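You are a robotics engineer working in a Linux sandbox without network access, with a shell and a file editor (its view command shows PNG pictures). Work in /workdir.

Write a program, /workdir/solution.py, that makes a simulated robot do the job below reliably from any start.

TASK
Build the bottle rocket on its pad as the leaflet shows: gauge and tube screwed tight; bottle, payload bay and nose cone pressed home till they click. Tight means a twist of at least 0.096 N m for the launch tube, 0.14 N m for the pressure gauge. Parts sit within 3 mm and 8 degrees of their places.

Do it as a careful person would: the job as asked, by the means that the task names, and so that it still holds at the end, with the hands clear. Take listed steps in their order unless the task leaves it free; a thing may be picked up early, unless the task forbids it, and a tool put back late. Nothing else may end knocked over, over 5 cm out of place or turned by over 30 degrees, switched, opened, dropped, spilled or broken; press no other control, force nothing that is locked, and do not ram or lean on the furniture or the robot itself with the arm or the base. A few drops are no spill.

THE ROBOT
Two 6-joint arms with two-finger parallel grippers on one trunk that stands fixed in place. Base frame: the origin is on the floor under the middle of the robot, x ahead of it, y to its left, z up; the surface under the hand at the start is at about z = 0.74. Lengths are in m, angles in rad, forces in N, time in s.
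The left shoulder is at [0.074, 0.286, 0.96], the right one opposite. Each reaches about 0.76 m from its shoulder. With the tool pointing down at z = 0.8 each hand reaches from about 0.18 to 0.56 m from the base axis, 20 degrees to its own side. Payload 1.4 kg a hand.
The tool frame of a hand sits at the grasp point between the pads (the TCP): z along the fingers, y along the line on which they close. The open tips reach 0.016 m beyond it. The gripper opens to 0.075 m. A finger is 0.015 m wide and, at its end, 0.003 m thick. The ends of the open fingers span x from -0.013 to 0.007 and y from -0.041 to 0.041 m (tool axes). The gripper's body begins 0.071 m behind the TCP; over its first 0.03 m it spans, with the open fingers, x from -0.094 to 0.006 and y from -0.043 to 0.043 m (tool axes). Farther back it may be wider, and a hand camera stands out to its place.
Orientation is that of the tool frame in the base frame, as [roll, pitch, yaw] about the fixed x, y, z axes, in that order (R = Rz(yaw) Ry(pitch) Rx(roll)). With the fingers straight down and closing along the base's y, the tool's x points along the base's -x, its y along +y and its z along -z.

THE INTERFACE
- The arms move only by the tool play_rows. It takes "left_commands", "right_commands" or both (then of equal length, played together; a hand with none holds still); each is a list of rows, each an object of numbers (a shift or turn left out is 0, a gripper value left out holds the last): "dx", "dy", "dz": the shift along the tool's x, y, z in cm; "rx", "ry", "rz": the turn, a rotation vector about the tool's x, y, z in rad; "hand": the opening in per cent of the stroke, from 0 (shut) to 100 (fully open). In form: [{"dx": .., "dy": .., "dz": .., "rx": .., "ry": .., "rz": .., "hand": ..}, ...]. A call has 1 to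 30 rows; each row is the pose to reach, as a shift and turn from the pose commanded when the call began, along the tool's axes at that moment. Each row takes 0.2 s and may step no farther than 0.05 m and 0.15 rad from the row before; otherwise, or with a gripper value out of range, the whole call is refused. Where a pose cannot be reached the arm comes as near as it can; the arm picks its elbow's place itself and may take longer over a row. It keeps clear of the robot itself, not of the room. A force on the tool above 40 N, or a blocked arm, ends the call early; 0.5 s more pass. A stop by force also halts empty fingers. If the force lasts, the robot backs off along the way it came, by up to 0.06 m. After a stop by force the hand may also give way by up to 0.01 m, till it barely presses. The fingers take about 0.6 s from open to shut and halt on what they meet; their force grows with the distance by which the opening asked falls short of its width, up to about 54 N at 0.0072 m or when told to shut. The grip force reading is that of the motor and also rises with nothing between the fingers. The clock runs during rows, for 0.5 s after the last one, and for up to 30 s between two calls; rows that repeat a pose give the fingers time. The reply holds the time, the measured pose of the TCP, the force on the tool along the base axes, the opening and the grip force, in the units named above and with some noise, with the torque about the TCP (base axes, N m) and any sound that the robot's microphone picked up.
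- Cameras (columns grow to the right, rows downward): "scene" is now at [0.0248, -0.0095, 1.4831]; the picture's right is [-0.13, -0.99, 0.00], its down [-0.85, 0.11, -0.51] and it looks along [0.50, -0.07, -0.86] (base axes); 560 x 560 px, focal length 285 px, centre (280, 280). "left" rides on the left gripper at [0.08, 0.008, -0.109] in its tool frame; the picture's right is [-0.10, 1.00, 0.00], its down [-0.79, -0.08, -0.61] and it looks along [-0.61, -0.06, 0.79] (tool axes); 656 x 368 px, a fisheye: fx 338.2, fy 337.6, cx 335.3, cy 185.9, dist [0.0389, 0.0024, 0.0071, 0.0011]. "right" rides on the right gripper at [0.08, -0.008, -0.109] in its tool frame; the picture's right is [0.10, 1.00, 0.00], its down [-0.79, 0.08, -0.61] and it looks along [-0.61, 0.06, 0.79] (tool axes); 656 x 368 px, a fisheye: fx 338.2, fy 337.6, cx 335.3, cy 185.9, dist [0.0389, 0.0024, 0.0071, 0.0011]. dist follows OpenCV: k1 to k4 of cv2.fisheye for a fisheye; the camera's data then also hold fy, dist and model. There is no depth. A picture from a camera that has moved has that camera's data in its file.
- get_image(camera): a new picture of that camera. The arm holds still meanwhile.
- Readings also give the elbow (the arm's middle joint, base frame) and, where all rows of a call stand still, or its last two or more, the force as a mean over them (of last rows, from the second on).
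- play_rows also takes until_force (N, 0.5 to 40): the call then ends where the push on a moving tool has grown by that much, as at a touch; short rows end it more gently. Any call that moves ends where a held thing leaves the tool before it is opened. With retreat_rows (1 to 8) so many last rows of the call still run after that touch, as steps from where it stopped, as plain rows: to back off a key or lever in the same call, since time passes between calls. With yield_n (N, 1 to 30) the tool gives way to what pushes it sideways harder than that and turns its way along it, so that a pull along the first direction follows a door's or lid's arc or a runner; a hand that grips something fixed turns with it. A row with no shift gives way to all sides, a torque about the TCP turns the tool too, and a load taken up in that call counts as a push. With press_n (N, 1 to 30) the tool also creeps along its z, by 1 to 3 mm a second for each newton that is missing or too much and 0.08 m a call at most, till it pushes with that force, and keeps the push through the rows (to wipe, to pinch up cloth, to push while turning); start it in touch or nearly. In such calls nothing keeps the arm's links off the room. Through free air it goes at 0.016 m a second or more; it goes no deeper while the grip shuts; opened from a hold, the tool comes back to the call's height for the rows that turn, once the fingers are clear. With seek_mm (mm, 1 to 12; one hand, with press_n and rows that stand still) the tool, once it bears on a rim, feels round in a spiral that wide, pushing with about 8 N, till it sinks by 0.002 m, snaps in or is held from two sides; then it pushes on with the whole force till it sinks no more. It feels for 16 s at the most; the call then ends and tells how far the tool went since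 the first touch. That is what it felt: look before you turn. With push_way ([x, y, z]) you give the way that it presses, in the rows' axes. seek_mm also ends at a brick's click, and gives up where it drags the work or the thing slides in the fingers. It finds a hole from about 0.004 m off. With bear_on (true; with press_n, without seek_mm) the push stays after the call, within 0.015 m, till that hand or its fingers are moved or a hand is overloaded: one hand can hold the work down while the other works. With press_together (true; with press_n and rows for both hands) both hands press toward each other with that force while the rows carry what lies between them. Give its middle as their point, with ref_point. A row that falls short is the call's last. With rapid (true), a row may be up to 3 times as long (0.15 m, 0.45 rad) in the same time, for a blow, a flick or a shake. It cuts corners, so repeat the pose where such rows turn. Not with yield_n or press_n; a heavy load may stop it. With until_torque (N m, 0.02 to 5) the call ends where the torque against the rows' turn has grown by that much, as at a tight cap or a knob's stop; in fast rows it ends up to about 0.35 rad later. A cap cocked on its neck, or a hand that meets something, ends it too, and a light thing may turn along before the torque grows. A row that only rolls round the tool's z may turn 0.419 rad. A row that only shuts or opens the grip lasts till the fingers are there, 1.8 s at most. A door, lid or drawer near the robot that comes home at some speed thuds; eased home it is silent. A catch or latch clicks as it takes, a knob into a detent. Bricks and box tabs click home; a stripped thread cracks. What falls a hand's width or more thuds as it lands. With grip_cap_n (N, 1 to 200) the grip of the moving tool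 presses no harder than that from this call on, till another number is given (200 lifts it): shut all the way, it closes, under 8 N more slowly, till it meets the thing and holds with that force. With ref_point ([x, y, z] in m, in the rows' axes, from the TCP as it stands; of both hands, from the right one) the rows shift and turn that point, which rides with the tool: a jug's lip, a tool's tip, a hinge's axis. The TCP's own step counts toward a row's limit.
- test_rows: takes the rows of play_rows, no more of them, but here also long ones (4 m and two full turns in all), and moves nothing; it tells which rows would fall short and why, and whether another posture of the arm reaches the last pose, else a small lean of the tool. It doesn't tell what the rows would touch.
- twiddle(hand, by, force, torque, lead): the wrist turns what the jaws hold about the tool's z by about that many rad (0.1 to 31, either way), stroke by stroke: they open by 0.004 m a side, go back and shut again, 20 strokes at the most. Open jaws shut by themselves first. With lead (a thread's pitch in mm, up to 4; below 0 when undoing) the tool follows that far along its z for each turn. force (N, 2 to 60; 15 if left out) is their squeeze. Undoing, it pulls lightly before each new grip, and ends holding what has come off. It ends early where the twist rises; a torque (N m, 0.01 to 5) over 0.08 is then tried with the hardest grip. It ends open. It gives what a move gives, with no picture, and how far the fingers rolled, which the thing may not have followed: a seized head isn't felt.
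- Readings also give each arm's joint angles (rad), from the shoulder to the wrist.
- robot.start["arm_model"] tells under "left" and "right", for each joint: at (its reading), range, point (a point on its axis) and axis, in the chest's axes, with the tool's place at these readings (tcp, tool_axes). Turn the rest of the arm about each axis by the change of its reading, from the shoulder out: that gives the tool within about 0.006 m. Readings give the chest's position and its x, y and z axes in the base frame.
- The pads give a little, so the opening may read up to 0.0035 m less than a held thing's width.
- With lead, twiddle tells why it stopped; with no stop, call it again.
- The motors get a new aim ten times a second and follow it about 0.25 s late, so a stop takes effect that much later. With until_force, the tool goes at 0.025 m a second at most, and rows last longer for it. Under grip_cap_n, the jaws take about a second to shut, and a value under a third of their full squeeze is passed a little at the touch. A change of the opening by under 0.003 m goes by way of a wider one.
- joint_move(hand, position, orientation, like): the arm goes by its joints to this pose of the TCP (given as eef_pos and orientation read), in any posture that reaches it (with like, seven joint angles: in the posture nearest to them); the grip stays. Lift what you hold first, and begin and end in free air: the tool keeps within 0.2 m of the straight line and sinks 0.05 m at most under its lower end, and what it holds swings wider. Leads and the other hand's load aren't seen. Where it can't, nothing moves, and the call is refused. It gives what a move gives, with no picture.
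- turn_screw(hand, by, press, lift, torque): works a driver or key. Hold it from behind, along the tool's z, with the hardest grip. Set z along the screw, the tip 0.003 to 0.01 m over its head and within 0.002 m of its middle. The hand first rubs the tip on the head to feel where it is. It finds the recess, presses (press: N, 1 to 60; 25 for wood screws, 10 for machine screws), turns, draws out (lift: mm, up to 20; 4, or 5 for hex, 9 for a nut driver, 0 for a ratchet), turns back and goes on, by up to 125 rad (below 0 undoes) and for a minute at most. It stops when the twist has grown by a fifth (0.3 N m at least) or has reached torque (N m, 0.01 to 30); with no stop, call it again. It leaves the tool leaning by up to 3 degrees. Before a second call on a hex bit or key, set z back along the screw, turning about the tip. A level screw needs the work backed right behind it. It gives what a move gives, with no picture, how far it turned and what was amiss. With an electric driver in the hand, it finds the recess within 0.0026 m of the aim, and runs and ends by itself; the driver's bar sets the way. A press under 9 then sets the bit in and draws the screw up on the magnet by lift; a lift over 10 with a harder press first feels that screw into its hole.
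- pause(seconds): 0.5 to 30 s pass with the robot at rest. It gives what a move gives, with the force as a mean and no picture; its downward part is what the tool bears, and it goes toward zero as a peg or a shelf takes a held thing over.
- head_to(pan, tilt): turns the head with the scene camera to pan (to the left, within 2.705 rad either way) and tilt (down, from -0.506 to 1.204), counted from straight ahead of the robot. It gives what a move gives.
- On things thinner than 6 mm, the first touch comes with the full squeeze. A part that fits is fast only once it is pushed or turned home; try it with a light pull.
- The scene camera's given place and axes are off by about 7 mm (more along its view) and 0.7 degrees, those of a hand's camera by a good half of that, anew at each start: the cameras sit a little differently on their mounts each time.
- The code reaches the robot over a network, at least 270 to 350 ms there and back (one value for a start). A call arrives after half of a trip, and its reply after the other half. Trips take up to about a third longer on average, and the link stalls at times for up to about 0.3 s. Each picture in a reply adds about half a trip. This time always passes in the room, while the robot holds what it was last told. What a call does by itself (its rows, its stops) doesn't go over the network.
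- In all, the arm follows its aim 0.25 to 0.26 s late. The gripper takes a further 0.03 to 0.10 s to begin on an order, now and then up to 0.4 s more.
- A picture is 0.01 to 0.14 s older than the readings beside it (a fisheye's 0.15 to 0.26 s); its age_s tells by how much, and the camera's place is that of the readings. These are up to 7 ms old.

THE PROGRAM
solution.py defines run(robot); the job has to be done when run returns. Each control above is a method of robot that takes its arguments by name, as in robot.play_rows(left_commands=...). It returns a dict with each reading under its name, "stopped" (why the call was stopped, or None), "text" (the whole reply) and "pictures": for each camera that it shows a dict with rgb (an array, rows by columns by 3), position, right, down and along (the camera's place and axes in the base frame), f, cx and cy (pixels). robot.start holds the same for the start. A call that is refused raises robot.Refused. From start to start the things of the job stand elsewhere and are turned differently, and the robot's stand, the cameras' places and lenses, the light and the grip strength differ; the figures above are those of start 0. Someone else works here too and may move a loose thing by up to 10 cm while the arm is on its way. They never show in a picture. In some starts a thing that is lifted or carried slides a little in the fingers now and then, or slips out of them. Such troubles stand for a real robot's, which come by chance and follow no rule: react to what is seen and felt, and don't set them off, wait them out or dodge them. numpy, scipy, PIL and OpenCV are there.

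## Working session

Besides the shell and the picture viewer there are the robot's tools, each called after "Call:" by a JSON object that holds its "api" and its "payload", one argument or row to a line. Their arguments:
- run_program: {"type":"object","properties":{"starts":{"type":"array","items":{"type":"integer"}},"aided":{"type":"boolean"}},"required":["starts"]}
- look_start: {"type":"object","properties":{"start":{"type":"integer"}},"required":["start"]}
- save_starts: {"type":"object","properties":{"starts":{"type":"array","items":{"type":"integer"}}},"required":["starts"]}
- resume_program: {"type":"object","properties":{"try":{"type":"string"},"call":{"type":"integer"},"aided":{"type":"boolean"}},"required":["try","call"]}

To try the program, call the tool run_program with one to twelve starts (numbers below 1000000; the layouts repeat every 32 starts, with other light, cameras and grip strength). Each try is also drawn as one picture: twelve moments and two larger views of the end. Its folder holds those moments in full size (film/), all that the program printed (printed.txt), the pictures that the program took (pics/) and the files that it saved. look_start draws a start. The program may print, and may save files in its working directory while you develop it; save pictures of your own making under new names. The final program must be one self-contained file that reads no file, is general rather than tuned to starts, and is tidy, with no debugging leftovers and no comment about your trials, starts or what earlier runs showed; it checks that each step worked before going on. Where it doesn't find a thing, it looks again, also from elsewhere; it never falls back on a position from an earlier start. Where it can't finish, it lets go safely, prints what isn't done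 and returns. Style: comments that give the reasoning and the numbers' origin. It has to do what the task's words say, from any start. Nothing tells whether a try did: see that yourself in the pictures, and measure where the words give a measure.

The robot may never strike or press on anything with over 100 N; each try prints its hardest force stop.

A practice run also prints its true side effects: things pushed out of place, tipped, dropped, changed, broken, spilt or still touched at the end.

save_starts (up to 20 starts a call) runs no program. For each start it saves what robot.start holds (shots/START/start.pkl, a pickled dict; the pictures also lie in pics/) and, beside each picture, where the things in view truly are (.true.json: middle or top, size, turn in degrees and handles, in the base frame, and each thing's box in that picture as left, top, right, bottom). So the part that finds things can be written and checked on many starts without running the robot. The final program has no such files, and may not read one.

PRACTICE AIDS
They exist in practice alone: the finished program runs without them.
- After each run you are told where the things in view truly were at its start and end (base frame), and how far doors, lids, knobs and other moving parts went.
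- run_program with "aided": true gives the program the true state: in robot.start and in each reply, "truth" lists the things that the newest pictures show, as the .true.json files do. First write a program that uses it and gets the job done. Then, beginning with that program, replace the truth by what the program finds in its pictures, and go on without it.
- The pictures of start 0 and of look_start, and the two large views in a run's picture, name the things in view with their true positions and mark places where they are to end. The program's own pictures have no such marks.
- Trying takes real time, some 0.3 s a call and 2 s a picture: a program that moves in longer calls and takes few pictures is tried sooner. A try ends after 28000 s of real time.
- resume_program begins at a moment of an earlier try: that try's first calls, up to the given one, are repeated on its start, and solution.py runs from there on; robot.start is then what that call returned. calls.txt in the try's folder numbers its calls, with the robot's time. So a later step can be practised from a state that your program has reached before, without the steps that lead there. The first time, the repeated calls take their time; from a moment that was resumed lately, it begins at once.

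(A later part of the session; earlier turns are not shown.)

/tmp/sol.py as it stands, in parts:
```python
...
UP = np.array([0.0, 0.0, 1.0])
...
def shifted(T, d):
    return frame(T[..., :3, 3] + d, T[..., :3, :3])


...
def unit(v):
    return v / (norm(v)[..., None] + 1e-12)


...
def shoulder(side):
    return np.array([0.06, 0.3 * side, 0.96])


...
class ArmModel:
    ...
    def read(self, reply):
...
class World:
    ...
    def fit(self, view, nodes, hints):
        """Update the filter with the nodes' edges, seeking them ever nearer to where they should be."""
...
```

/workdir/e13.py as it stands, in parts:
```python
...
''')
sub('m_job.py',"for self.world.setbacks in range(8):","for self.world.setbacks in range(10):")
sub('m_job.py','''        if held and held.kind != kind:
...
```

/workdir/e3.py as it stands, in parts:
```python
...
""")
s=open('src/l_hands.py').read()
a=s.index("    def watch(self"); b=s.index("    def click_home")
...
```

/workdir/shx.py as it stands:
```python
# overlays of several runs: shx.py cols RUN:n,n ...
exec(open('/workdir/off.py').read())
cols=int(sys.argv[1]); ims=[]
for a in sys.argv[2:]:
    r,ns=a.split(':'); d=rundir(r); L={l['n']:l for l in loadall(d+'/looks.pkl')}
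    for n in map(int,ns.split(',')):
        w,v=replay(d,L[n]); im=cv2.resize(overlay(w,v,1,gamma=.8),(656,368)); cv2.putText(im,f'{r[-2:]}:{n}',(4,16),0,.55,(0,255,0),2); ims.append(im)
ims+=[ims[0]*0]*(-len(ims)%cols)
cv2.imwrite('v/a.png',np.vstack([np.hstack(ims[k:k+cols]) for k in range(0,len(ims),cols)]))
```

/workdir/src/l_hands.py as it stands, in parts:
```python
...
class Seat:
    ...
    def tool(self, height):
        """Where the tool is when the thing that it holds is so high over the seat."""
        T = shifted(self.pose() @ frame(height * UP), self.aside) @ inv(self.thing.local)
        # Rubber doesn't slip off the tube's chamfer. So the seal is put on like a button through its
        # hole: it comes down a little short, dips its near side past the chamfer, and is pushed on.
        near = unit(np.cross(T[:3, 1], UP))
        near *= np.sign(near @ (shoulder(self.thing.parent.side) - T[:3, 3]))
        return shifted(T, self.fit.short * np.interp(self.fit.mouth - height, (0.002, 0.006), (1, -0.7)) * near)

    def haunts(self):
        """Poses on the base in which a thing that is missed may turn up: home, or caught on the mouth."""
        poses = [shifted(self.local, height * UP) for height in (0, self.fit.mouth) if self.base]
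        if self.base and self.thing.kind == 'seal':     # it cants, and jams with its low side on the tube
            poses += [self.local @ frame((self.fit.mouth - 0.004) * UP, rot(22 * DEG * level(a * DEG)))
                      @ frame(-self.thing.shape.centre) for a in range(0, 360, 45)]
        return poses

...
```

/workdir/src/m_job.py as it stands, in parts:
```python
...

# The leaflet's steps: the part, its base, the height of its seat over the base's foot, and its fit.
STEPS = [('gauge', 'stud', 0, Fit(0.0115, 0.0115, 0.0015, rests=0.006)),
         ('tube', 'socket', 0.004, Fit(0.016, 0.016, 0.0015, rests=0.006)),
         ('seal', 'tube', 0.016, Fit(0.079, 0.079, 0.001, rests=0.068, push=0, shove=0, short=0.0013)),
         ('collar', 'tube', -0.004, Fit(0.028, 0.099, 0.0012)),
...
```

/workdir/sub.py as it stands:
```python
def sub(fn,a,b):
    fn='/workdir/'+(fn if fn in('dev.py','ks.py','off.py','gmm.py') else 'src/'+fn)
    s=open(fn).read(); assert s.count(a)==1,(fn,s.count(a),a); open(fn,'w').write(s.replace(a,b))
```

Call:
{"api": "resume_program", "payload": {
  "try": "038_start111",
  "call": 306,
  "aided": true
}}

```text
start 111: the program ran to its end; ended at 580 s after 19 calls; force stops 0; side effects: br seal is still touched; picture: runs/047_start111/film.png
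truly, at the start (base frame, m): launch pad middle [0.485, -0.114, 0.761], turned -92.0 degrees; neck seal middle [0.638, -0.129, 0.744], turned -2.0 degrees; release collar middle [0.447, 0.1, 0.763], turned -106.0 degrees; fin can middle [0.449, 0.211, 0.771], turned -143.0 degrees; rocket fin middle [0.356, -0.313, 0.778], turned -87.0 degrees; rocket fin middle [0.398, -0.311, 0.778], turned -87.0 degrees; rocket fin middle [0.44, -0.309, 0.778], turned -87.0 degrees; rocket fin middle [0.482, -0.307, 0.778], turned -87.0 degrees; ballast weight middle [0.352, -0.162, 0.749], turned -138.0 degrees; rolled parachute middle [0.649, -0.247, 0.757], turned 174.0 degrees; launch tube middle [0.71, 0.076, 0.793], turned -109.0 degrees; rocket bottle middle [0.718, 0.308, 0.809], turned 174.0 degrees; payload bay middle [0.646, -0.331, 0.756], turned 30.0 degrees; nose cone middle [0.497, -0.412, 0.786], turned -126.0 degrees; pressure gauge middle [0.552, 0.111, 0.754], turned -176.0 degrees; fin holder middle [0.419, -0.308, 0.747], turned -87.0 degrees
truly, at the end (base frame, m): launch pad middle [0.482, -0.113, 0.761], turned -93.0 degrees; neck seal middle [0.483, -0.075, 0.854], turned -19.0 degrees; release collar middle [0.447, 0.1, 0.763], turned -106.0 degrees; fin can middle [0.449, 0.211, 0.771], turned -143.0 degrees; rocket fin middle [0.356, -0.313, 0.778], turned -87.0 degrees; rocket fin middle [0.398, -0.311, 0.778], turned -87.0 degrees; rocket fin middle [0.44, -0.309, 0.778], turned -87.0 degrees; rocket fin middle [0.482, -0.307, 0.778], turned -87.0 degrees; ballast weight middle [0.352, -0.162, 0.749], turned -138.0 degrees; rolled parachute middle [0.649, -0.247, 0.757], turned 174.0 degrees; launch tube middle [0.483, -0.075, 0.814], turned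 -105.0 degrees; rocket bottle middle [0.718, 0.308, 0.809], turned 174.0 degrees; payload bay middle [0.646, -0.331, 0.756], turned 30.0 degrees; nose cone middle [0.497, -0.412, 0.786], turned -126.0 degrees; pressure gauge middle [0.444, -0.184, 0.776], turned 167.0 degrees; fin holder middle [0.419, -0.308, 0.747], turned -87.0 degrees
['0', '0', '0', '0', '1'] 83:-0.6,-0.6/30.6 81:1.4,-0.2/30.6 79:0.4,0.1/30.6 78:-0.2,-0.0/30.6 75:-0.9,0.2/31.0 73:0.1,0.4/31.5 69:-0.0,0.5/31.5 | true (9, 68.0)
END Enough() | cpu 1 real 1 min
```

Call:
{"api": "resume_program", "payload": {
  "try": "038_start111",
  "call": 306,
  "aided": true
}}

```text
start 111: the program ran to its end; ended at 585 s after 22 calls; force stops 0; side effects: br seal is still touched; picture: runs/048_start111/film.png
truly, at the start (base frame, m): launch pad middle [0.485, -0.114, 0.761], turned -92.0 degrees; neck seal middle [0.638, -0.129, 0.744], turned -2.0 degrees; release collar middle [0.447, 0.1, 0.763], turned -106.0 degrees; fin can middle [0.449, 0.211, 0.771], turned -143.0 degrees; rocket fin middle [0.356, -0.313, 0.778], turned -87.0 degrees; rocket fin middle [0.398, -0.311, 0.778], turned -87.0 degrees; rocket fin middle [0.44, -0.309, 0.778], turned -87.0 degrees; rocket fin middle [0.482, -0.307, 0.778], turned -87.0 degrees; ballast weight middle [0.352, -0.162, 0.749], turned -138.0 degrees; rolled parachute middle [0.649, -0.247, 0.757], turned 174.0 degrees; launch tube middle [0.71, 0.076, 0.793], turned -109.0 degrees; rocket bottle middle [0.718, 0.308, 0.809], turned 174.0 degrees; payload bay middle [0.646, -0.331, 0.756], turned 30.0 degrees; nose cone middle [0.497, -0.412, 0.786], turned -126.0 degrees; pressure gauge middle [0.552, 0.111, 0.754],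 turned -176.0 degrees; fin holder middle [0.419, -0.308, 0.747], turned -87.0 degrees
truly, at the end (base frame, m): launch pad middle [0.482, -0.113, 0.761], turned -93.0 degrees; neck seal middle [0.485, -0.073, 0.859], turned -17.0 degrees; release collar middle [0.447, 0.1, 0.763], turned -106.0 degrees; fin can middle [0.449, 0.211, 0.771], turned -143.0 degrees; rocket fin middle [0.356, -0.313, 0.778], turned -87.0 degrees; rocket fin middle [0.398, -0.311, 0.778], turned -87.0 degrees; rocket fin middle [0.44, -0.309, 0.778], turned -87.0 degrees; rocket fin middle [0.482, -0.307, 0.778], turned -87.0 degrees; ballast weight middle [0.352, -0.162, 0.749], turned -138.0 degrees; rolled parachute middle [0.649, -0.247, 0.757], turned 174.0 degrees; launch tube middle [0.484, -0.075, 0.814], turned -105.0 degrees; rocket bottle middle [0.718, 0.308, 0.809], turned 174.0 degrees; payload bay middle [0.646, -0.331, 0.756], turned 30.0 degrees; nose cone middle [0.497, -0.412, 0.786], turned -126.0 degrees; pressure gauge middle [0.444, -0.184, 0.776], turned 167.0 degrees; fin holder middle [0.419, -0.308, 0.747], turned -87.0 degrees
['0', '-0.6', '0.8', '0', '1'] 82:0.8,-0.5/30.6 80:0.3,-0.6/30.6 79:0.2,-0.4/30.6 78:-1.3,-0.3/30.6 78:-1.7,-0.6/30.6 77:-2.6,-0.7/31.0 76:-3.0,0.1/31.5 75:-3.1,-0.3/31.5 72:-3.9,0.3/31.7 71:-4.6,-0.1/31.7 | true (31, 73.0)
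END Enough() | cpu 1 real 1 min
```

```bash
cd /workdir; printf "1.6 0.7 -1 0 1\n1.6 -0.6 -1 0 1\n1.0 0 -1 0 1\n2.3 0.3 -1 0 1\n" > variants.txt
```

```text
(no output)
```

Call:
{"api": "resume_program", "payload": {
  "try": "038_start111",
  "call": 306,
  "aided": true
}}

```text
start 111: the program ran to its end; ended at 586 s after 23 calls; force stops 0; side effects: br seal is still touched; picture: runs/049_start111/film.png
truly, at the start (base frame, m): launch pad middle [0.485, -0.114, 0.761], turned -92.0 degrees; neck seal middle [0.638, -0.129, 0.744], turned -2.0 degrees; release collar middle [0.447, 0.1, 0.763], turned -106.0 degrees; fin can middle [0.449, 0.211, 0.771], turned -143.0 degrees; rocket fin middle [0.356, -0.313, 0.778], turned -87.0 degrees; rocket fin middle [0.398, -0.311, 0.778], turned -87.0 degrees; rocket fin middle [0.44, -0.309, 0.778], turned -87.0 degrees; rocket fin middle [0.482, -0.307, 0.778], turned -87.0 degrees; ballast weight middle [0.352, -0.162, 0.749], turned -138.0 degrees; rolled parachute middle [0.649, -0.247, 0.757], turned 174.0 degrees; launch tube middle [0.71, 0.076, 0.793], turned -109.0 degrees; rocket bottle middle [0.718, 0.308, 0.809], turned 174.0 degrees; payload bay middle [0.646, -0.331, 0.756], turned 30.0 degrees; nose cone middle [0.497, -0.412, 0.786], turned -126.0 degrees; pressure gauge middle [0.552, 0.111, 0.754], turned -176.0 degrees; fin holder middle [0.419, -0.308, 0.747], turned -87.0 degrees
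truly, at the end (base frame, m): launch pad middle [0.482, -0.113, 0.761], turned -93.0 degrees; neck seal middle [0.484, -0.075, 0.858], turned -18.0 degrees; release collar middle [0.447, 0.1, 0.763], turned -106.0 degrees; fin can middle [0.449, 0.211, 0.771], turned -143.0 degrees; rocket fin middle [0.356, -0.313, 0.778], turned -87.0 degrees; rocket fin middle [0.398, -0.311, 0.778], turned -87.0 degrees; rocket fin middle [0.44, -0.309, 0.778], turned -87.0 degrees; rocket fin middle [0.482, -0.307, 0.778], turned -87.0 degrees; ballast weight middle [0.352, -0.162, 0.749], turned -138.0 degrees; rolled parachute middle [0.649, -0.247, 0.757], turned 174.0 degrees; launch tube middle [0.484, -0.075, 0.814], turned -105.0 degrees; rocket bottle middle [0.718, 0.308, 0.809], turned 174.0 degrees; payload bay middle [0.646, -0.331, 0.756], turned 30.0 degrees; nose cone middle [0.497, -0.412, 0.786], turned -126.0 degrees; pressure gauge middle [0.444, -0.184, 0.776], turned 167.0 degrees; fin holder middle [0.419, -0.308, 0.747], turned -87.0 degrees
['1.6', '0.7', '-1', '0', '1'] 84:-0.6,1.1/30.6 82:-0.2,1.5/30.6 79:1.1,1.4/30.6 78:0.1,0.7/30.6 77:0.0,1.5/30.6 76:-0.4,1.0/30.6 75:-0.5,0.8/30.6 70:-0.9,-0.7/31.7 70:-1.3,0.2/31.7 70:-1.3,0.4/31.7 68:-1.9,0.1/31.7 | true (21, 72.0)
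END Enough() | cpu 1 real 1 min
```

Call:
{"api": "resume_program", "payload": {
  "try": "038_start111",
  "call": 306,
  "aided": true
}}

```text
start 111: the program ran to its end; ended at 581 s after 18 calls; force stops 0; side effects: br seal is still touched; picture: runs/050_start111/film.png
truly, at the start (base frame, m): launch pad middle [0.485, -0.114, 0.761], turned -92.0 degrees; neck seal middle [0.638, -0.129, 0.744], turned -2.0 degrees; release collar middle [0.447, 0.1, 0.763], turned -106.0 degrees; fin can middle [0.449, 0.211, 0.771], turned -143.0 degrees; rocket fin middle [0.356, -0.313, 0.778], turned -87.0 degrees; rocket fin middle [0.398, -0.311, 0.778], turned -87.0 degrees; rocket fin middle [0.44, -0.309, 0.778], turned -87.0 degrees; rocket fin middle [0.482, -0.307, 0.778], turned -87.0 degrees; ballast weight middle [0.352, -0.162, 0.749], turned -138.0 degrees; rolled parachute middle [0.649, -0.247, 0.757], turned 174.0 degrees; launch tube middle [0.71, 0.076, 0.793], turned -109.0 degrees; rocket bottle middle [0.718, 0.308, 0.809], turned 174.0 degrees; payload bay middle [0.646, -0.331, 0.756], turned 30.0 degrees; nose cone middle [0.497, -0.412, 0.786], turned -126.0 degrees; pressure gauge middle [0.552, 0.111, 0.754], turned -176.0 degrees; fin holder middle [0.419, -0.308, 0.747], turned -87.0 degrees
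truly, at the end (base frame, m): launch pad middle [0.482, -0.113, 0.761], turned -93.0 degrees; neck seal middle [0.484, -0.074, 0.859], turned -21.0 degrees; release collar middle [0.447, 0.1, 0.763], turned -106.0 degrees; fin can middle [0.449, 0.211, 0.771], turned -143.0 degrees; rocket fin middle [0.356, -0.313, 0.778], turned -87.0 degrees; rocket fin middle [0.398, -0.311, 0.778], turned -87.0 degrees; rocket fin middle [0.44, -0.309, 0.778], turned -87.0 degrees; rocket fin middle [0.482, -0.307, 0.778], turned -87.0 degrees; ballast weight middle [0.352, -0.162, 0.749], turned -138.0 degrees; rolled parachute middle [0.649, -0.247, 0.757], turned 174.0 degrees; launch tube middle [0.483, -0.075, 0.814], turned -105.0 degrees; rocket bottle middle [0.718, 0.308, 0.809], turned 174.0 degrees; payload bay middle [0.646, -0.331, 0.756], turned 30.0 degrees; nose cone middle [0.497, -0.412, 0.786], turned -126.0 degrees; pressure gauge middle [0.444, -0.184, 0.776], turned 167.0 degrees; fin holder middle [0.419, -0.308, 0.747], turned -87.0 degrees
END Trouble('the right arm was stopped: stopped in row 1 (right hand): the held thing left the tool; the commanded pose is now the measured one') | cpu 1 real 1 min
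```

Call:
{"api": "resume_program", "payload": {
  "try": "038_start111",
  "call": 306,
  "aided": true
}}

```text
start 111: the program ran to its end; ended at 585 s after 22 calls; force stops 0; side effects: br seal is still touched; picture: runs/051_start111/film.png
truly, at the start (base frame, m): launch pad middle [0.485, -0.114, 0.761], turned -92.0 degrees; neck seal middle [0.638, -0.129, 0.744], turned -2.0 degrees; release collar middle [0.447, 0.1, 0.763], turned -106.0 degrees; fin can middle [0.449, 0.211, 0.771], turned -143.0 degrees; rocket fin middle [0.356, -0.313, 0.778], turned -87.0 degrees; rocket fin middle [0.398, -0.311, 0.778], turned -87.0 degrees; rocket fin middle [0.44, -0.309, 0.778], turned -87.0 degrees; rocket fin middle [0.482, -0.307, 0.778], turned -87.0 degrees; ballast weight middle [0.352, -0.162, 0.749], turned -138.0 degrees; rolled parachute middle [0.649, -0.247, 0.757], turned 174.0 degrees; launch tube middle [0.71, 0.076, 0.793], turned -109.0 degrees; rocket bottle middle [0.718, 0.308, 0.809], turned 174.0 degrees; payload bay middle [0.646, -0.331, 0.756], turned 30.0 degrees; nose cone middle [0.497, -0.412, 0.786], turned -126.0 degrees; pressure gauge middle [0.552, 0.111, 0.754], turned -176.0 degrees; fin holder middle [0.419, -0.308, 0.747], turned -87.0 degrees
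truly, at the end (base frame, m): launch pad middle [0.482, -0.113, 0.761], turned -93.0 degrees; neck seal middle [0.484, -0.074, 0.859], turned -18.0 degrees; release collar middle [0.447, 0.1, 0.763], turned -106.0 degrees; fin can middle [0.449, 0.211, 0.771], turned -143.0 degrees; rocket fin middle [0.356, -0.313, 0.778], turned -87.0 degrees; rocket fin middle [0.398, -0.311, 0.778], turned -87.0 degrees; rocket fin middle [0.44, -0.309, 0.778], turned -87.0 degrees; rocket fin middle [0.482, -0.307, 0.778], turned -87.0 degrees; ballast weight middle [0.352, -0.162, 0.749], turned -138.0 degrees; rolled parachute middle [0.649, -0.247, 0.757], turned 174.0 degrees; launch tube middle [0.483, -0.075, 0.814], turned -105.0 degrees; rocket bottle middle [0.718, 0.308, 0.809], turned 174.0 degrees; payload bay middle [0.646, -0.331, 0.756], turned 30.0 degrees; nose cone middle [0.497, -0.412, 0.786], turned -126.0 degrees; pressure gauge middle [0.444, -0.184, 0.776], turned 167.0 degrees; fin holder middle [0.419, -0.308, 0.747], turned -87.0 degrees
END Trouble('the right arm was stopped: stopped in row 1 (right hand): the held thing left the tool; the commanded pose is now the measured one') | cpu 1 real 1 min
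```

Call:
{"api": "resume_program", "payload": {
  "try": "038_start111",
  "call": 306,
  "aided": true
}}

```text
start 111: the program ran to its end; ended at 581 s after 19 calls; force stops 0; side effects: br seal is still touched; picture: runs/052_start111/film.png
truly, at the start (base frame, m): launch pad middle [0.485, -0.114, 0.761], turned -92.0 degrees; neck seal middle [0.638, -0.129, 0.744], turned -2.0 degrees; release collar middle [0.447, 0.1, 0.763], turned -106.0 degrees; fin can middle [0.449, 0.211, 0.771], turned -143.0 degrees; rocket fin middle [0.356, -0.313, 0.778], turned -87.0 degrees; rocket fin middle [0.398, -0.311, 0.778], turned -87.0 degrees; rocket fin middle [0.44, -0.309, 0.778], turned -87.0 degrees; rocket fin middle [0.482, -0.307, 0.778], turned -87.0 degrees; ballast weight middle [0.352, -0.162, 0.749], turned -138.0 degrees; rolled parachute middle [0.649, -0.247, 0.757], turned 174.0 degrees; launch tube middle [0.71, 0.076, 0.793], turned -109.0 degrees; rocket bottle middle [0.718, 0.308, 0.809], turned 174.0 degrees; payload bay middle [0.646, -0.331, 0.756], turned 30.0 degrees; nose cone middle [0.497, -0.412, 0.786], turned -126.0 degrees; pressure gauge middle [0.552, 0.111, 0.754], turned -176.0 degrees; fin holder middle [0.419, -0.308, 0.747], turned -87.0 degrees
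truly, at the end (base frame, m): launch pad middle [0.482, -0.113, 0.761], turned -93.0 degrees; neck seal middle [0.483, -0.076, 0.853], turned -20.0 degrees; release collar middle [0.447, 0.1, 0.763], turned -106.0 degrees; fin can middle [0.449, 0.211, 0.771], turned -143.0 degrees; rocket fin middle [0.356, -0.313, 0.778], turned -87.0 degrees; rocket fin middle [0.398, -0.311, 0.778], turned -87.0 degrees; rocket fin middle [0.44, -0.309, 0.778], turned -87.0 degrees; rocket fin middle [0.482, -0.307, 0.778], turned -87.0 degrees; ballast weight middle [0.352, -0.162, 0.749], turned -138.0 degrees; rolled parachute middle [0.649, -0.247, 0.757], turned 174.0 degrees; launch tube middle [0.483, -0.075, 0.814], turned -105.0 degrees; rocket bottle middle [0.718, 0.308, 0.809], turned 174.0 degrees; payload bay middle [0.646, -0.331, 0.756], turned 30.0 degrees; nose cone middle [0.497, -0.412, 0.786], turned -126.0 degrees; pressure gauge middle [0.444, -0.184, 0.776], turned 167.0 degrees; fin holder middle [0.419, -0.308, 0.747], turned -87.0 degrees
['2.3', '0.3', '-1', '0', '1'] 83:1.5,-0.4/30.6 82:1.5,0.6/30.6 79:1.8,0.6/30.6 78:0.4,0.1/30.6 76:1.0,0.9/31.2 74:0.9,0.5/31.5 68:0.8,0.9/31.5 | true (5, 67.0)
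END Enough() | cpu 1 real 1 min
```

```bash
cd /workdir; printf "1.8 0.6 0 0 4\n1.8 -0.6 0 0 4\n2.8 0 0 0 4\n1.3 0 0 0 4\n" > variants.txt
```

```text
(no output)
```

Call:
{"api": "resume_program", "payload": {
  "try": "038_start111",
  "call": 306,
  "aided": true
}}

```text
start 111: the program ran to its end; ended at 581 s after 20 calls; force stops 0; side effects: br seal is still touched; picture: runs/053_start111/film.png
truly, at the start (base frame, m): launch pad middle [0.485, -0.114, 0.761], turned -92.0 degrees; neck seal middle [0.638, -0.129, 0.744], turned -2.0 degrees; release collar middle [0.447, 0.1, 0.763], turned -106.0 degrees; fin can middle [0.449, 0.211, 0.771], turned -143.0 degrees; rocket fin middle [0.356, -0.313, 0.778], turned -87.0 degrees; rocket fin middle [0.398, -0.311, 0.778], turned -87.0 degrees; rocket fin middle [0.44, -0.309, 0.778], turned -87.0 degrees; rocket fin middle [0.482, -0.307, 0.778], turned -87.0 degrees; ballast weight middle [0.352, -0.162, 0.749], turned -138.0 degrees; rolled parachute middle [0.649, -0.247, 0.757], turned 174.0 degrees; launch tube middle [0.71, 0.076, 0.793], turned -109.0 degrees; rocket bottle middle [0.718, 0.308, 0.809], turned 174.0 degrees; payload bay middle [0.646, -0.331, 0.756], turned 30.0 degrees; nose cone middle [0.497, -0.412, 0.786], turned -126.0 degrees; pressure gauge middle [0.552, 0.111, 0.754], turned -176.0 degrees; fin holder middle [0.419, -0.308, 0.747], turned -87.0 degrees
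truly, at the end (base frame, m): launch pad middle [0.482, -0.113, 0.761], turned -93.0 degrees; neck seal middle [0.483, -0.076, 0.852], turned -18.0 degrees; release collar middle [0.447, 0.1, 0.763], turned -106.0 degrees; fin can middle [0.449, 0.211, 0.771], turned -143.0 degrees; rocket fin middle [0.356, -0.313, 0.778], turned -87.0 degrees; rocket fin middle [0.398, -0.311, 0.778], turned -87.0 degrees; rocket fin middle [0.44, -0.309, 0.778], turned -87.0 degrees; rocket fin middle [0.482, -0.307, 0.778], turned -87.0 degrees; ballast weight middle [0.352, -0.162, 0.749], turned -138.0 degrees; rolled parachute middle [0.649, -0.247, 0.757], turned 174.0 degrees; launch tube middle [0.483, -0.075, 0.814], turned -105.0 degrees; rocket bottle middle [0.718, 0.308, 0.809], turned 174.0 degrees; payload bay middle [0.646, -0.331, 0.756], turned 30.0 degrees; nose cone middle [0.497, -0.412, 0.786], turned -126.0 degrees; pressure gauge middle [0.444, -0.184, 0.776], turned 167.0 degrees; fin holder middle [0.419, -0.308, 0.747], turned -87.0 degrees
['1.8', '0.6', '0', '0', '4'] 82:1.1,0.2/30.6 81:1.7,0.9/30.6 80:0.9,1.4/30.6 77:1.4,0.7/30.6 76:1.4,0.7/30.6 76:0.8,-0.8/31.0 73:0.9,0.4/31.5 66:0.4,0.3/31.5 | true (8, 66.0)
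END Enough() | cpu 1 real 1 min
```

Call:
{"api": "resume_program", "payload": {
  "try": "038_start111",
  "call": 306,
  "aided": true
}}

```text
start 111: the program ran to its end; ended at 584 s after 22 calls; force stops 0; side effects: br seal is still touched; picture: runs/054_start111/film.png
truly, at the start (base frame, m): launch pad middle [0.485, -0.114, 0.761], turned -92.0 degrees; neck seal middle [0.638, -0.129, 0.744], turned -2.0 degrees; release collar middle [0.447, 0.1, 0.763], turned -106.0 degrees; fin can middle [0.449, 0.211, 0.771], turned -143.0 degrees; rocket fin middle [0.356, -0.313, 0.778], turned -87.0 degrees; rocket fin middle [0.398, -0.311, 0.778], turned -87.0 degrees; rocket fin middle [0.44, -0.309, 0.778], turned -87.0 degrees; rocket fin middle [0.482, -0.307, 0.778], turned -87.0 degrees; ballast weight middle [0.352, -0.162, 0.749], turned -138.0 degrees; rolled parachute middle [0.649, -0.247, 0.757], turned 174.0 degrees; launch tube middle [0.71, 0.076, 0.793], turned -109.0 degrees; rocket bottle middle [0.718, 0.308, 0.809], turned 174.0 degrees; payload bay middle [0.646, -0.331, 0.756], turned 30.0 degrees; nose cone middle [0.497, -0.412, 0.786], turned -126.0 degrees; pressure gauge middle [0.552, 0.111, 0.754], turned -176.0 degrees; fin holder middle [0.419, -0.308, 0.747], turned -87.0 degrees
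truly, at the end (base frame, m): launch pad middle [0.482, -0.113, 0.761], turned -93.0 degrees; neck seal middle [0.483, -0.075, 0.848], turned -19.0 degrees; release collar middle [0.447, 0.1, 0.763], turned -106.0 degrees; fin can middle [0.449, 0.211, 0.771], turned -143.0 degrees; rocket fin middle [0.356, -0.313, 0.778], turned -87.0 degrees; rocket fin middle [0.398, -0.311, 0.778], turned -87.0 degrees; rocket fin middle [0.44, -0.309, 0.778], turned -87.0 degrees; rocket fin middle [0.482, -0.307, 0.778], turned -87.0 degrees; ballast weight middle [0.352, -0.162, 0.749], turned -138.0 degrees; rolled parachute middle [0.649, -0.247, 0.757], turned 174.0 degrees; launch tube middle [0.483, -0.075, 0.814], turned -105.0 degrees; rocket bottle middle [0.718, 0.308, 0.809], turned 174.0 degrees; payload bay middle [0.646, -0.331, 0.756], turned 30.0 degrees; nose cone middle [0.497, -0.412, 0.786], turned -126.0 degrees; pressure gauge middle [0.444, -0.184, 0.776], turned 167.0 degrees; fin holder middle [0.419, -0.308, 0.747], turned -87.0 degrees
['1.8', '-0.6', '0', '0', '4'] 82:0.8,-0.8/30.6 81:0.7,-0.5/30.6 80:1.4,0.0/30.6 78:0.3,-0.3/30.6 77:-0.1,0.2/30.6 76:-0.1,-0.5/30.6 75:-0.4,0.2/31.0 75:-0.8,0.2/31.7 72:-0.7,0.3/31.7 61:0.1,0.5/31.7 | true (7, 62.0)
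END Enough() | cpu 1 real 1 min
```

Call:
{"api": "resume_program", "payload": {
  "try": "038_start111",
  "call": 306,
  "aided": true
}}

```text
start 111: the program ran to its end; ended at 582 s after 20 calls; force stops 0; side effects: br seal is still touched; picture: runs/055_start111/film.png
truly, at the start (base frame, m): launch pad middle [0.485, -0.114, 0.761], turned -92.0 degrees; neck seal middle [0.638, -0.129, 0.744], turned -2.0 degrees; release collar middle [0.447, 0.1, 0.763], turned -106.0 degrees; fin can middle [0.449, 0.211, 0.771], turned -143.0 degrees; rocket fin middle [0.356, -0.313, 0.778], turned -87.0 degrees; rocket fin middle [0.398, -0.311, 0.778], turned -87.0 degrees; rocket fin middle [0.44, -0.309, 0.778], turned -87.0 degrees; rocket fin middle [0.482, -0.307, 0.778], turned -87.0 degrees; ballast weight middle [0.352, -0.162, 0.749], turned -138.0 degrees; rolled parachute middle [0.649, -0.247, 0.757], turned 174.0 degrees; launch tube middle [0.71, 0.076, 0.793], turned -109.0 degrees; rocket bottle middle [0.718, 0.308, 0.809], turned 174.0 degrees; payload bay middle [0.646, -0.331, 0.756], turned 30.0 degrees; nose cone middle [0.497, -0.412, 0.786], turned -126.0 degrees; pressure gauge middle [0.552, 0.111, 0.754], turned -176.0 degrees; fin holder middle [0.419, -0.308, 0.747], turned -87.0 degrees
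truly, at the end (base frame, m): launch pad middle [0.482, -0.113, 0.761], turned -93.0 degrees; neck seal middle [0.483, -0.075, 0.852], turned -20.0 degrees; release collar middle [0.447, 0.1, 0.763], turned -106.0 degrees; fin can middle [0.449, 0.211, 0.771], turned -143.0 degrees; rocket fin middle [0.356, -0.313, 0.778], turned -87.0 degrees; rocket fin middle [0.398, -0.311, 0.778], turned -87.0 degrees; rocket fin middle [0.44, -0.309, 0.778], turned -87.0 degrees; rocket fin middle [0.482, -0.307, 0.778], turned -87.0 degrees; ballast weight middle [0.352, -0.162, 0.749], turned -138.0 degrees; rolled parachute middle [0.649, -0.247, 0.757], turned 174.0 degrees; launch tube middle [0.483, -0.075, 0.814], turned -105.0 degrees; rocket bottle middle [0.718, 0.308, 0.809], turned 174.0 degrees; payload bay middle [0.646, -0.331, 0.756], turned 30.0 degrees; nose cone middle [0.497, -0.412, 0.786], turned -126.0 degrees; pressure gauge middle [0.444, -0.184, 0.776], turned 167.0 degrees; fin holder middle [0.419, -0.308, 0.747], turned -87.0 degrees
['2.8', '0', '0', '0', '4'] 84:1.2,0.3/30.6 82:2.1,1.1/30.6 80:1.8,0.6/30.6 77:1.8,-0.8/30.6 77:2.3,0.8/30.6 76:1.7,0.6/31.0 73:1.3,0.9/31.7 66:1.0,0.8/31.7 | true (9, 66.0)
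END Enough() | cpu 1 real 1 min
```

Call:
{"api": "resume_program", "payload": {
  "try": "038_start111",
  "call": 306,
  "aided": true
}}

```text
start 111: the program ran to its end; ended at 583 s after 21 calls; force stops 0; side effects: br seal is still touched; picture: runs/056_start111/film.png
truly, at the start (base frame, m): launch pad middle [0.485, -0.114, 0.761], turned -92.0 degrees; neck seal middle [0.638, -0.129, 0.744], turned -2.0 degrees; release collar middle [0.447, 0.1, 0.763], turned -106.0 degrees; fin can middle [0.449, 0.211, 0.771], turned -143.0 degrees; rocket fin middle [0.356, -0.313, 0.778], turned -87.0 degrees; rocket fin middle [0.398, -0.311, 0.778], turned -87.0 degrees; rocket fin middle [0.44, -0.309, 0.778], turned -87.0 degrees; rocket fin middle [0.482, -0.307, 0.778], turned -87.0 degrees; ballast weight middle [0.352, -0.162, 0.749], turned -138.0 degrees; rolled parachute middle [0.649, -0.247, 0.757], turned 174.0 degrees; launch tube middle [0.71, 0.076, 0.793], turned -109.0 degrees; rocket bottle middle [0.718, 0.308, 0.809], turned 174.0 degrees; payload bay middle [0.646, -0.331, 0.756], turned 30.0 degrees; nose cone middle [0.497, -0.412, 0.786], turned -126.0 degrees; pressure gauge middle [0.552, 0.111, 0.754], turned -176.0 degrees; fin holder middle [0.419, -0.308, 0.747], turned -87.0 degrees
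truly, at the end (base frame, m): launch pad middle [0.482, -0.113, 0.761], turned -93.0 degrees; neck seal middle [0.484, -0.075, 0.854], turned -19.0 degrees; release collar middle [0.447, 0.1, 0.763], turned -106.0 degrees; fin can middle [0.449, 0.211, 0.771], turned -143.0 degrees; rocket fin middle [0.356, -0.313, 0.778], turned -87.0 degrees; rocket fin middle [0.398, -0.311, 0.778], turned -87.0 degrees; rocket fin middle [0.44, -0.309, 0.778], turned -87.0 degrees; rocket fin middle [0.482, -0.307, 0.778], turned -87.0 degrees; ballast weight middle [0.352, -0.162, 0.749], turned -138.0 degrees; rolled parachute middle [0.649, -0.247, 0.757], turned 174.0 degrees; launch tube middle [0.483, -0.075, 0.814], turned -105.0 degrees; rocket bottle middle [0.718, 0.308, 0.809], turned 174.0 degrees; payload bay middle [0.646, -0.331, 0.756], turned 30.0 degrees; nose cone middle [0.497, -0.412, 0.786], turned -126.0 degrees; pressure gauge middle [0.444, -0.184, 0.776], turned 167.0 degrees; fin holder middle [0.419, -0.308, 0.747], turned -87.0 degrees
['1.3', '0', '0', '0', '4'] 81:0.5,0.5/30.6 81:0.2,0.5/30.6 79:-0.1,0.8/30.6 78:-1.0,0.7/30.6 77:-1.1,0.9/30.6 76:-1.1,0.3/31.5 72:-0.5,0.6/31.5 69:-0.2,1.1/31.5 68:-0.5,0.4/31.5 | true (10, 68.0)
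END Enough() | cpu 1 real 0 min
```

```bash
cd /workdir; export OMP_NUM_THREADS=1 OPENBLAS_NUM_THREADS=1; cat > /tmp/e.py <<'EOF'
from sub import sub
s=open('src/l_hands.py').read()
a=s.index("        # Rubber doesn't slip off"); b=s.index("    def haunts(self):")
s=s[:a]+"""        near = unit(np.cross(T[:3, 1], UP))
        return shifted(T, self.fit.short * near * np.sign(near @ (shoulder(self.thing.parent.side) - T[:3, 3])))

"""+s[b:]
open('src/l_hands.py','w').write(s)
sub('m_job.py', "rests=0.068, push=0, shove=0, short=0.0013)", "rests=0.068, push=0, shove=0, short=0.002)")
sub('m_job.py', "# The leaflet's steps: the part, its base, the height of its seat over the base's foot, and its fit.\n",
"""# The leaflet's steps: the part, its base, the height of its seat over the base's foot, and its fit.
# The squeezed seal rubs on the tube, and an arm that meets resistance gives way outward, which would
# roll the seal's near side up onto the tube's chamfer. So it is brought down 2 mm short.
""")
EOF
python3 /tmp/e.py; awk -F'[][]' '$2>=222 && $2<=275' runs/038_start110/log.txt | cut -c1-190; python3 shx.py 2 038_start110:154,222
```

```text
[222] look l | tube 0.03 e[  8.1 -10.4   0.2] t1/0
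[222] TROUBLE the tube is not where it was
[222] === tube
[222] === seek tube
[248] TROUBLE the tube is not to be seen
[248] === tube
[248] === seek tube
[274] TROUBLE the tube is not to be seen
[274] === tube
[274] === seek tube
```

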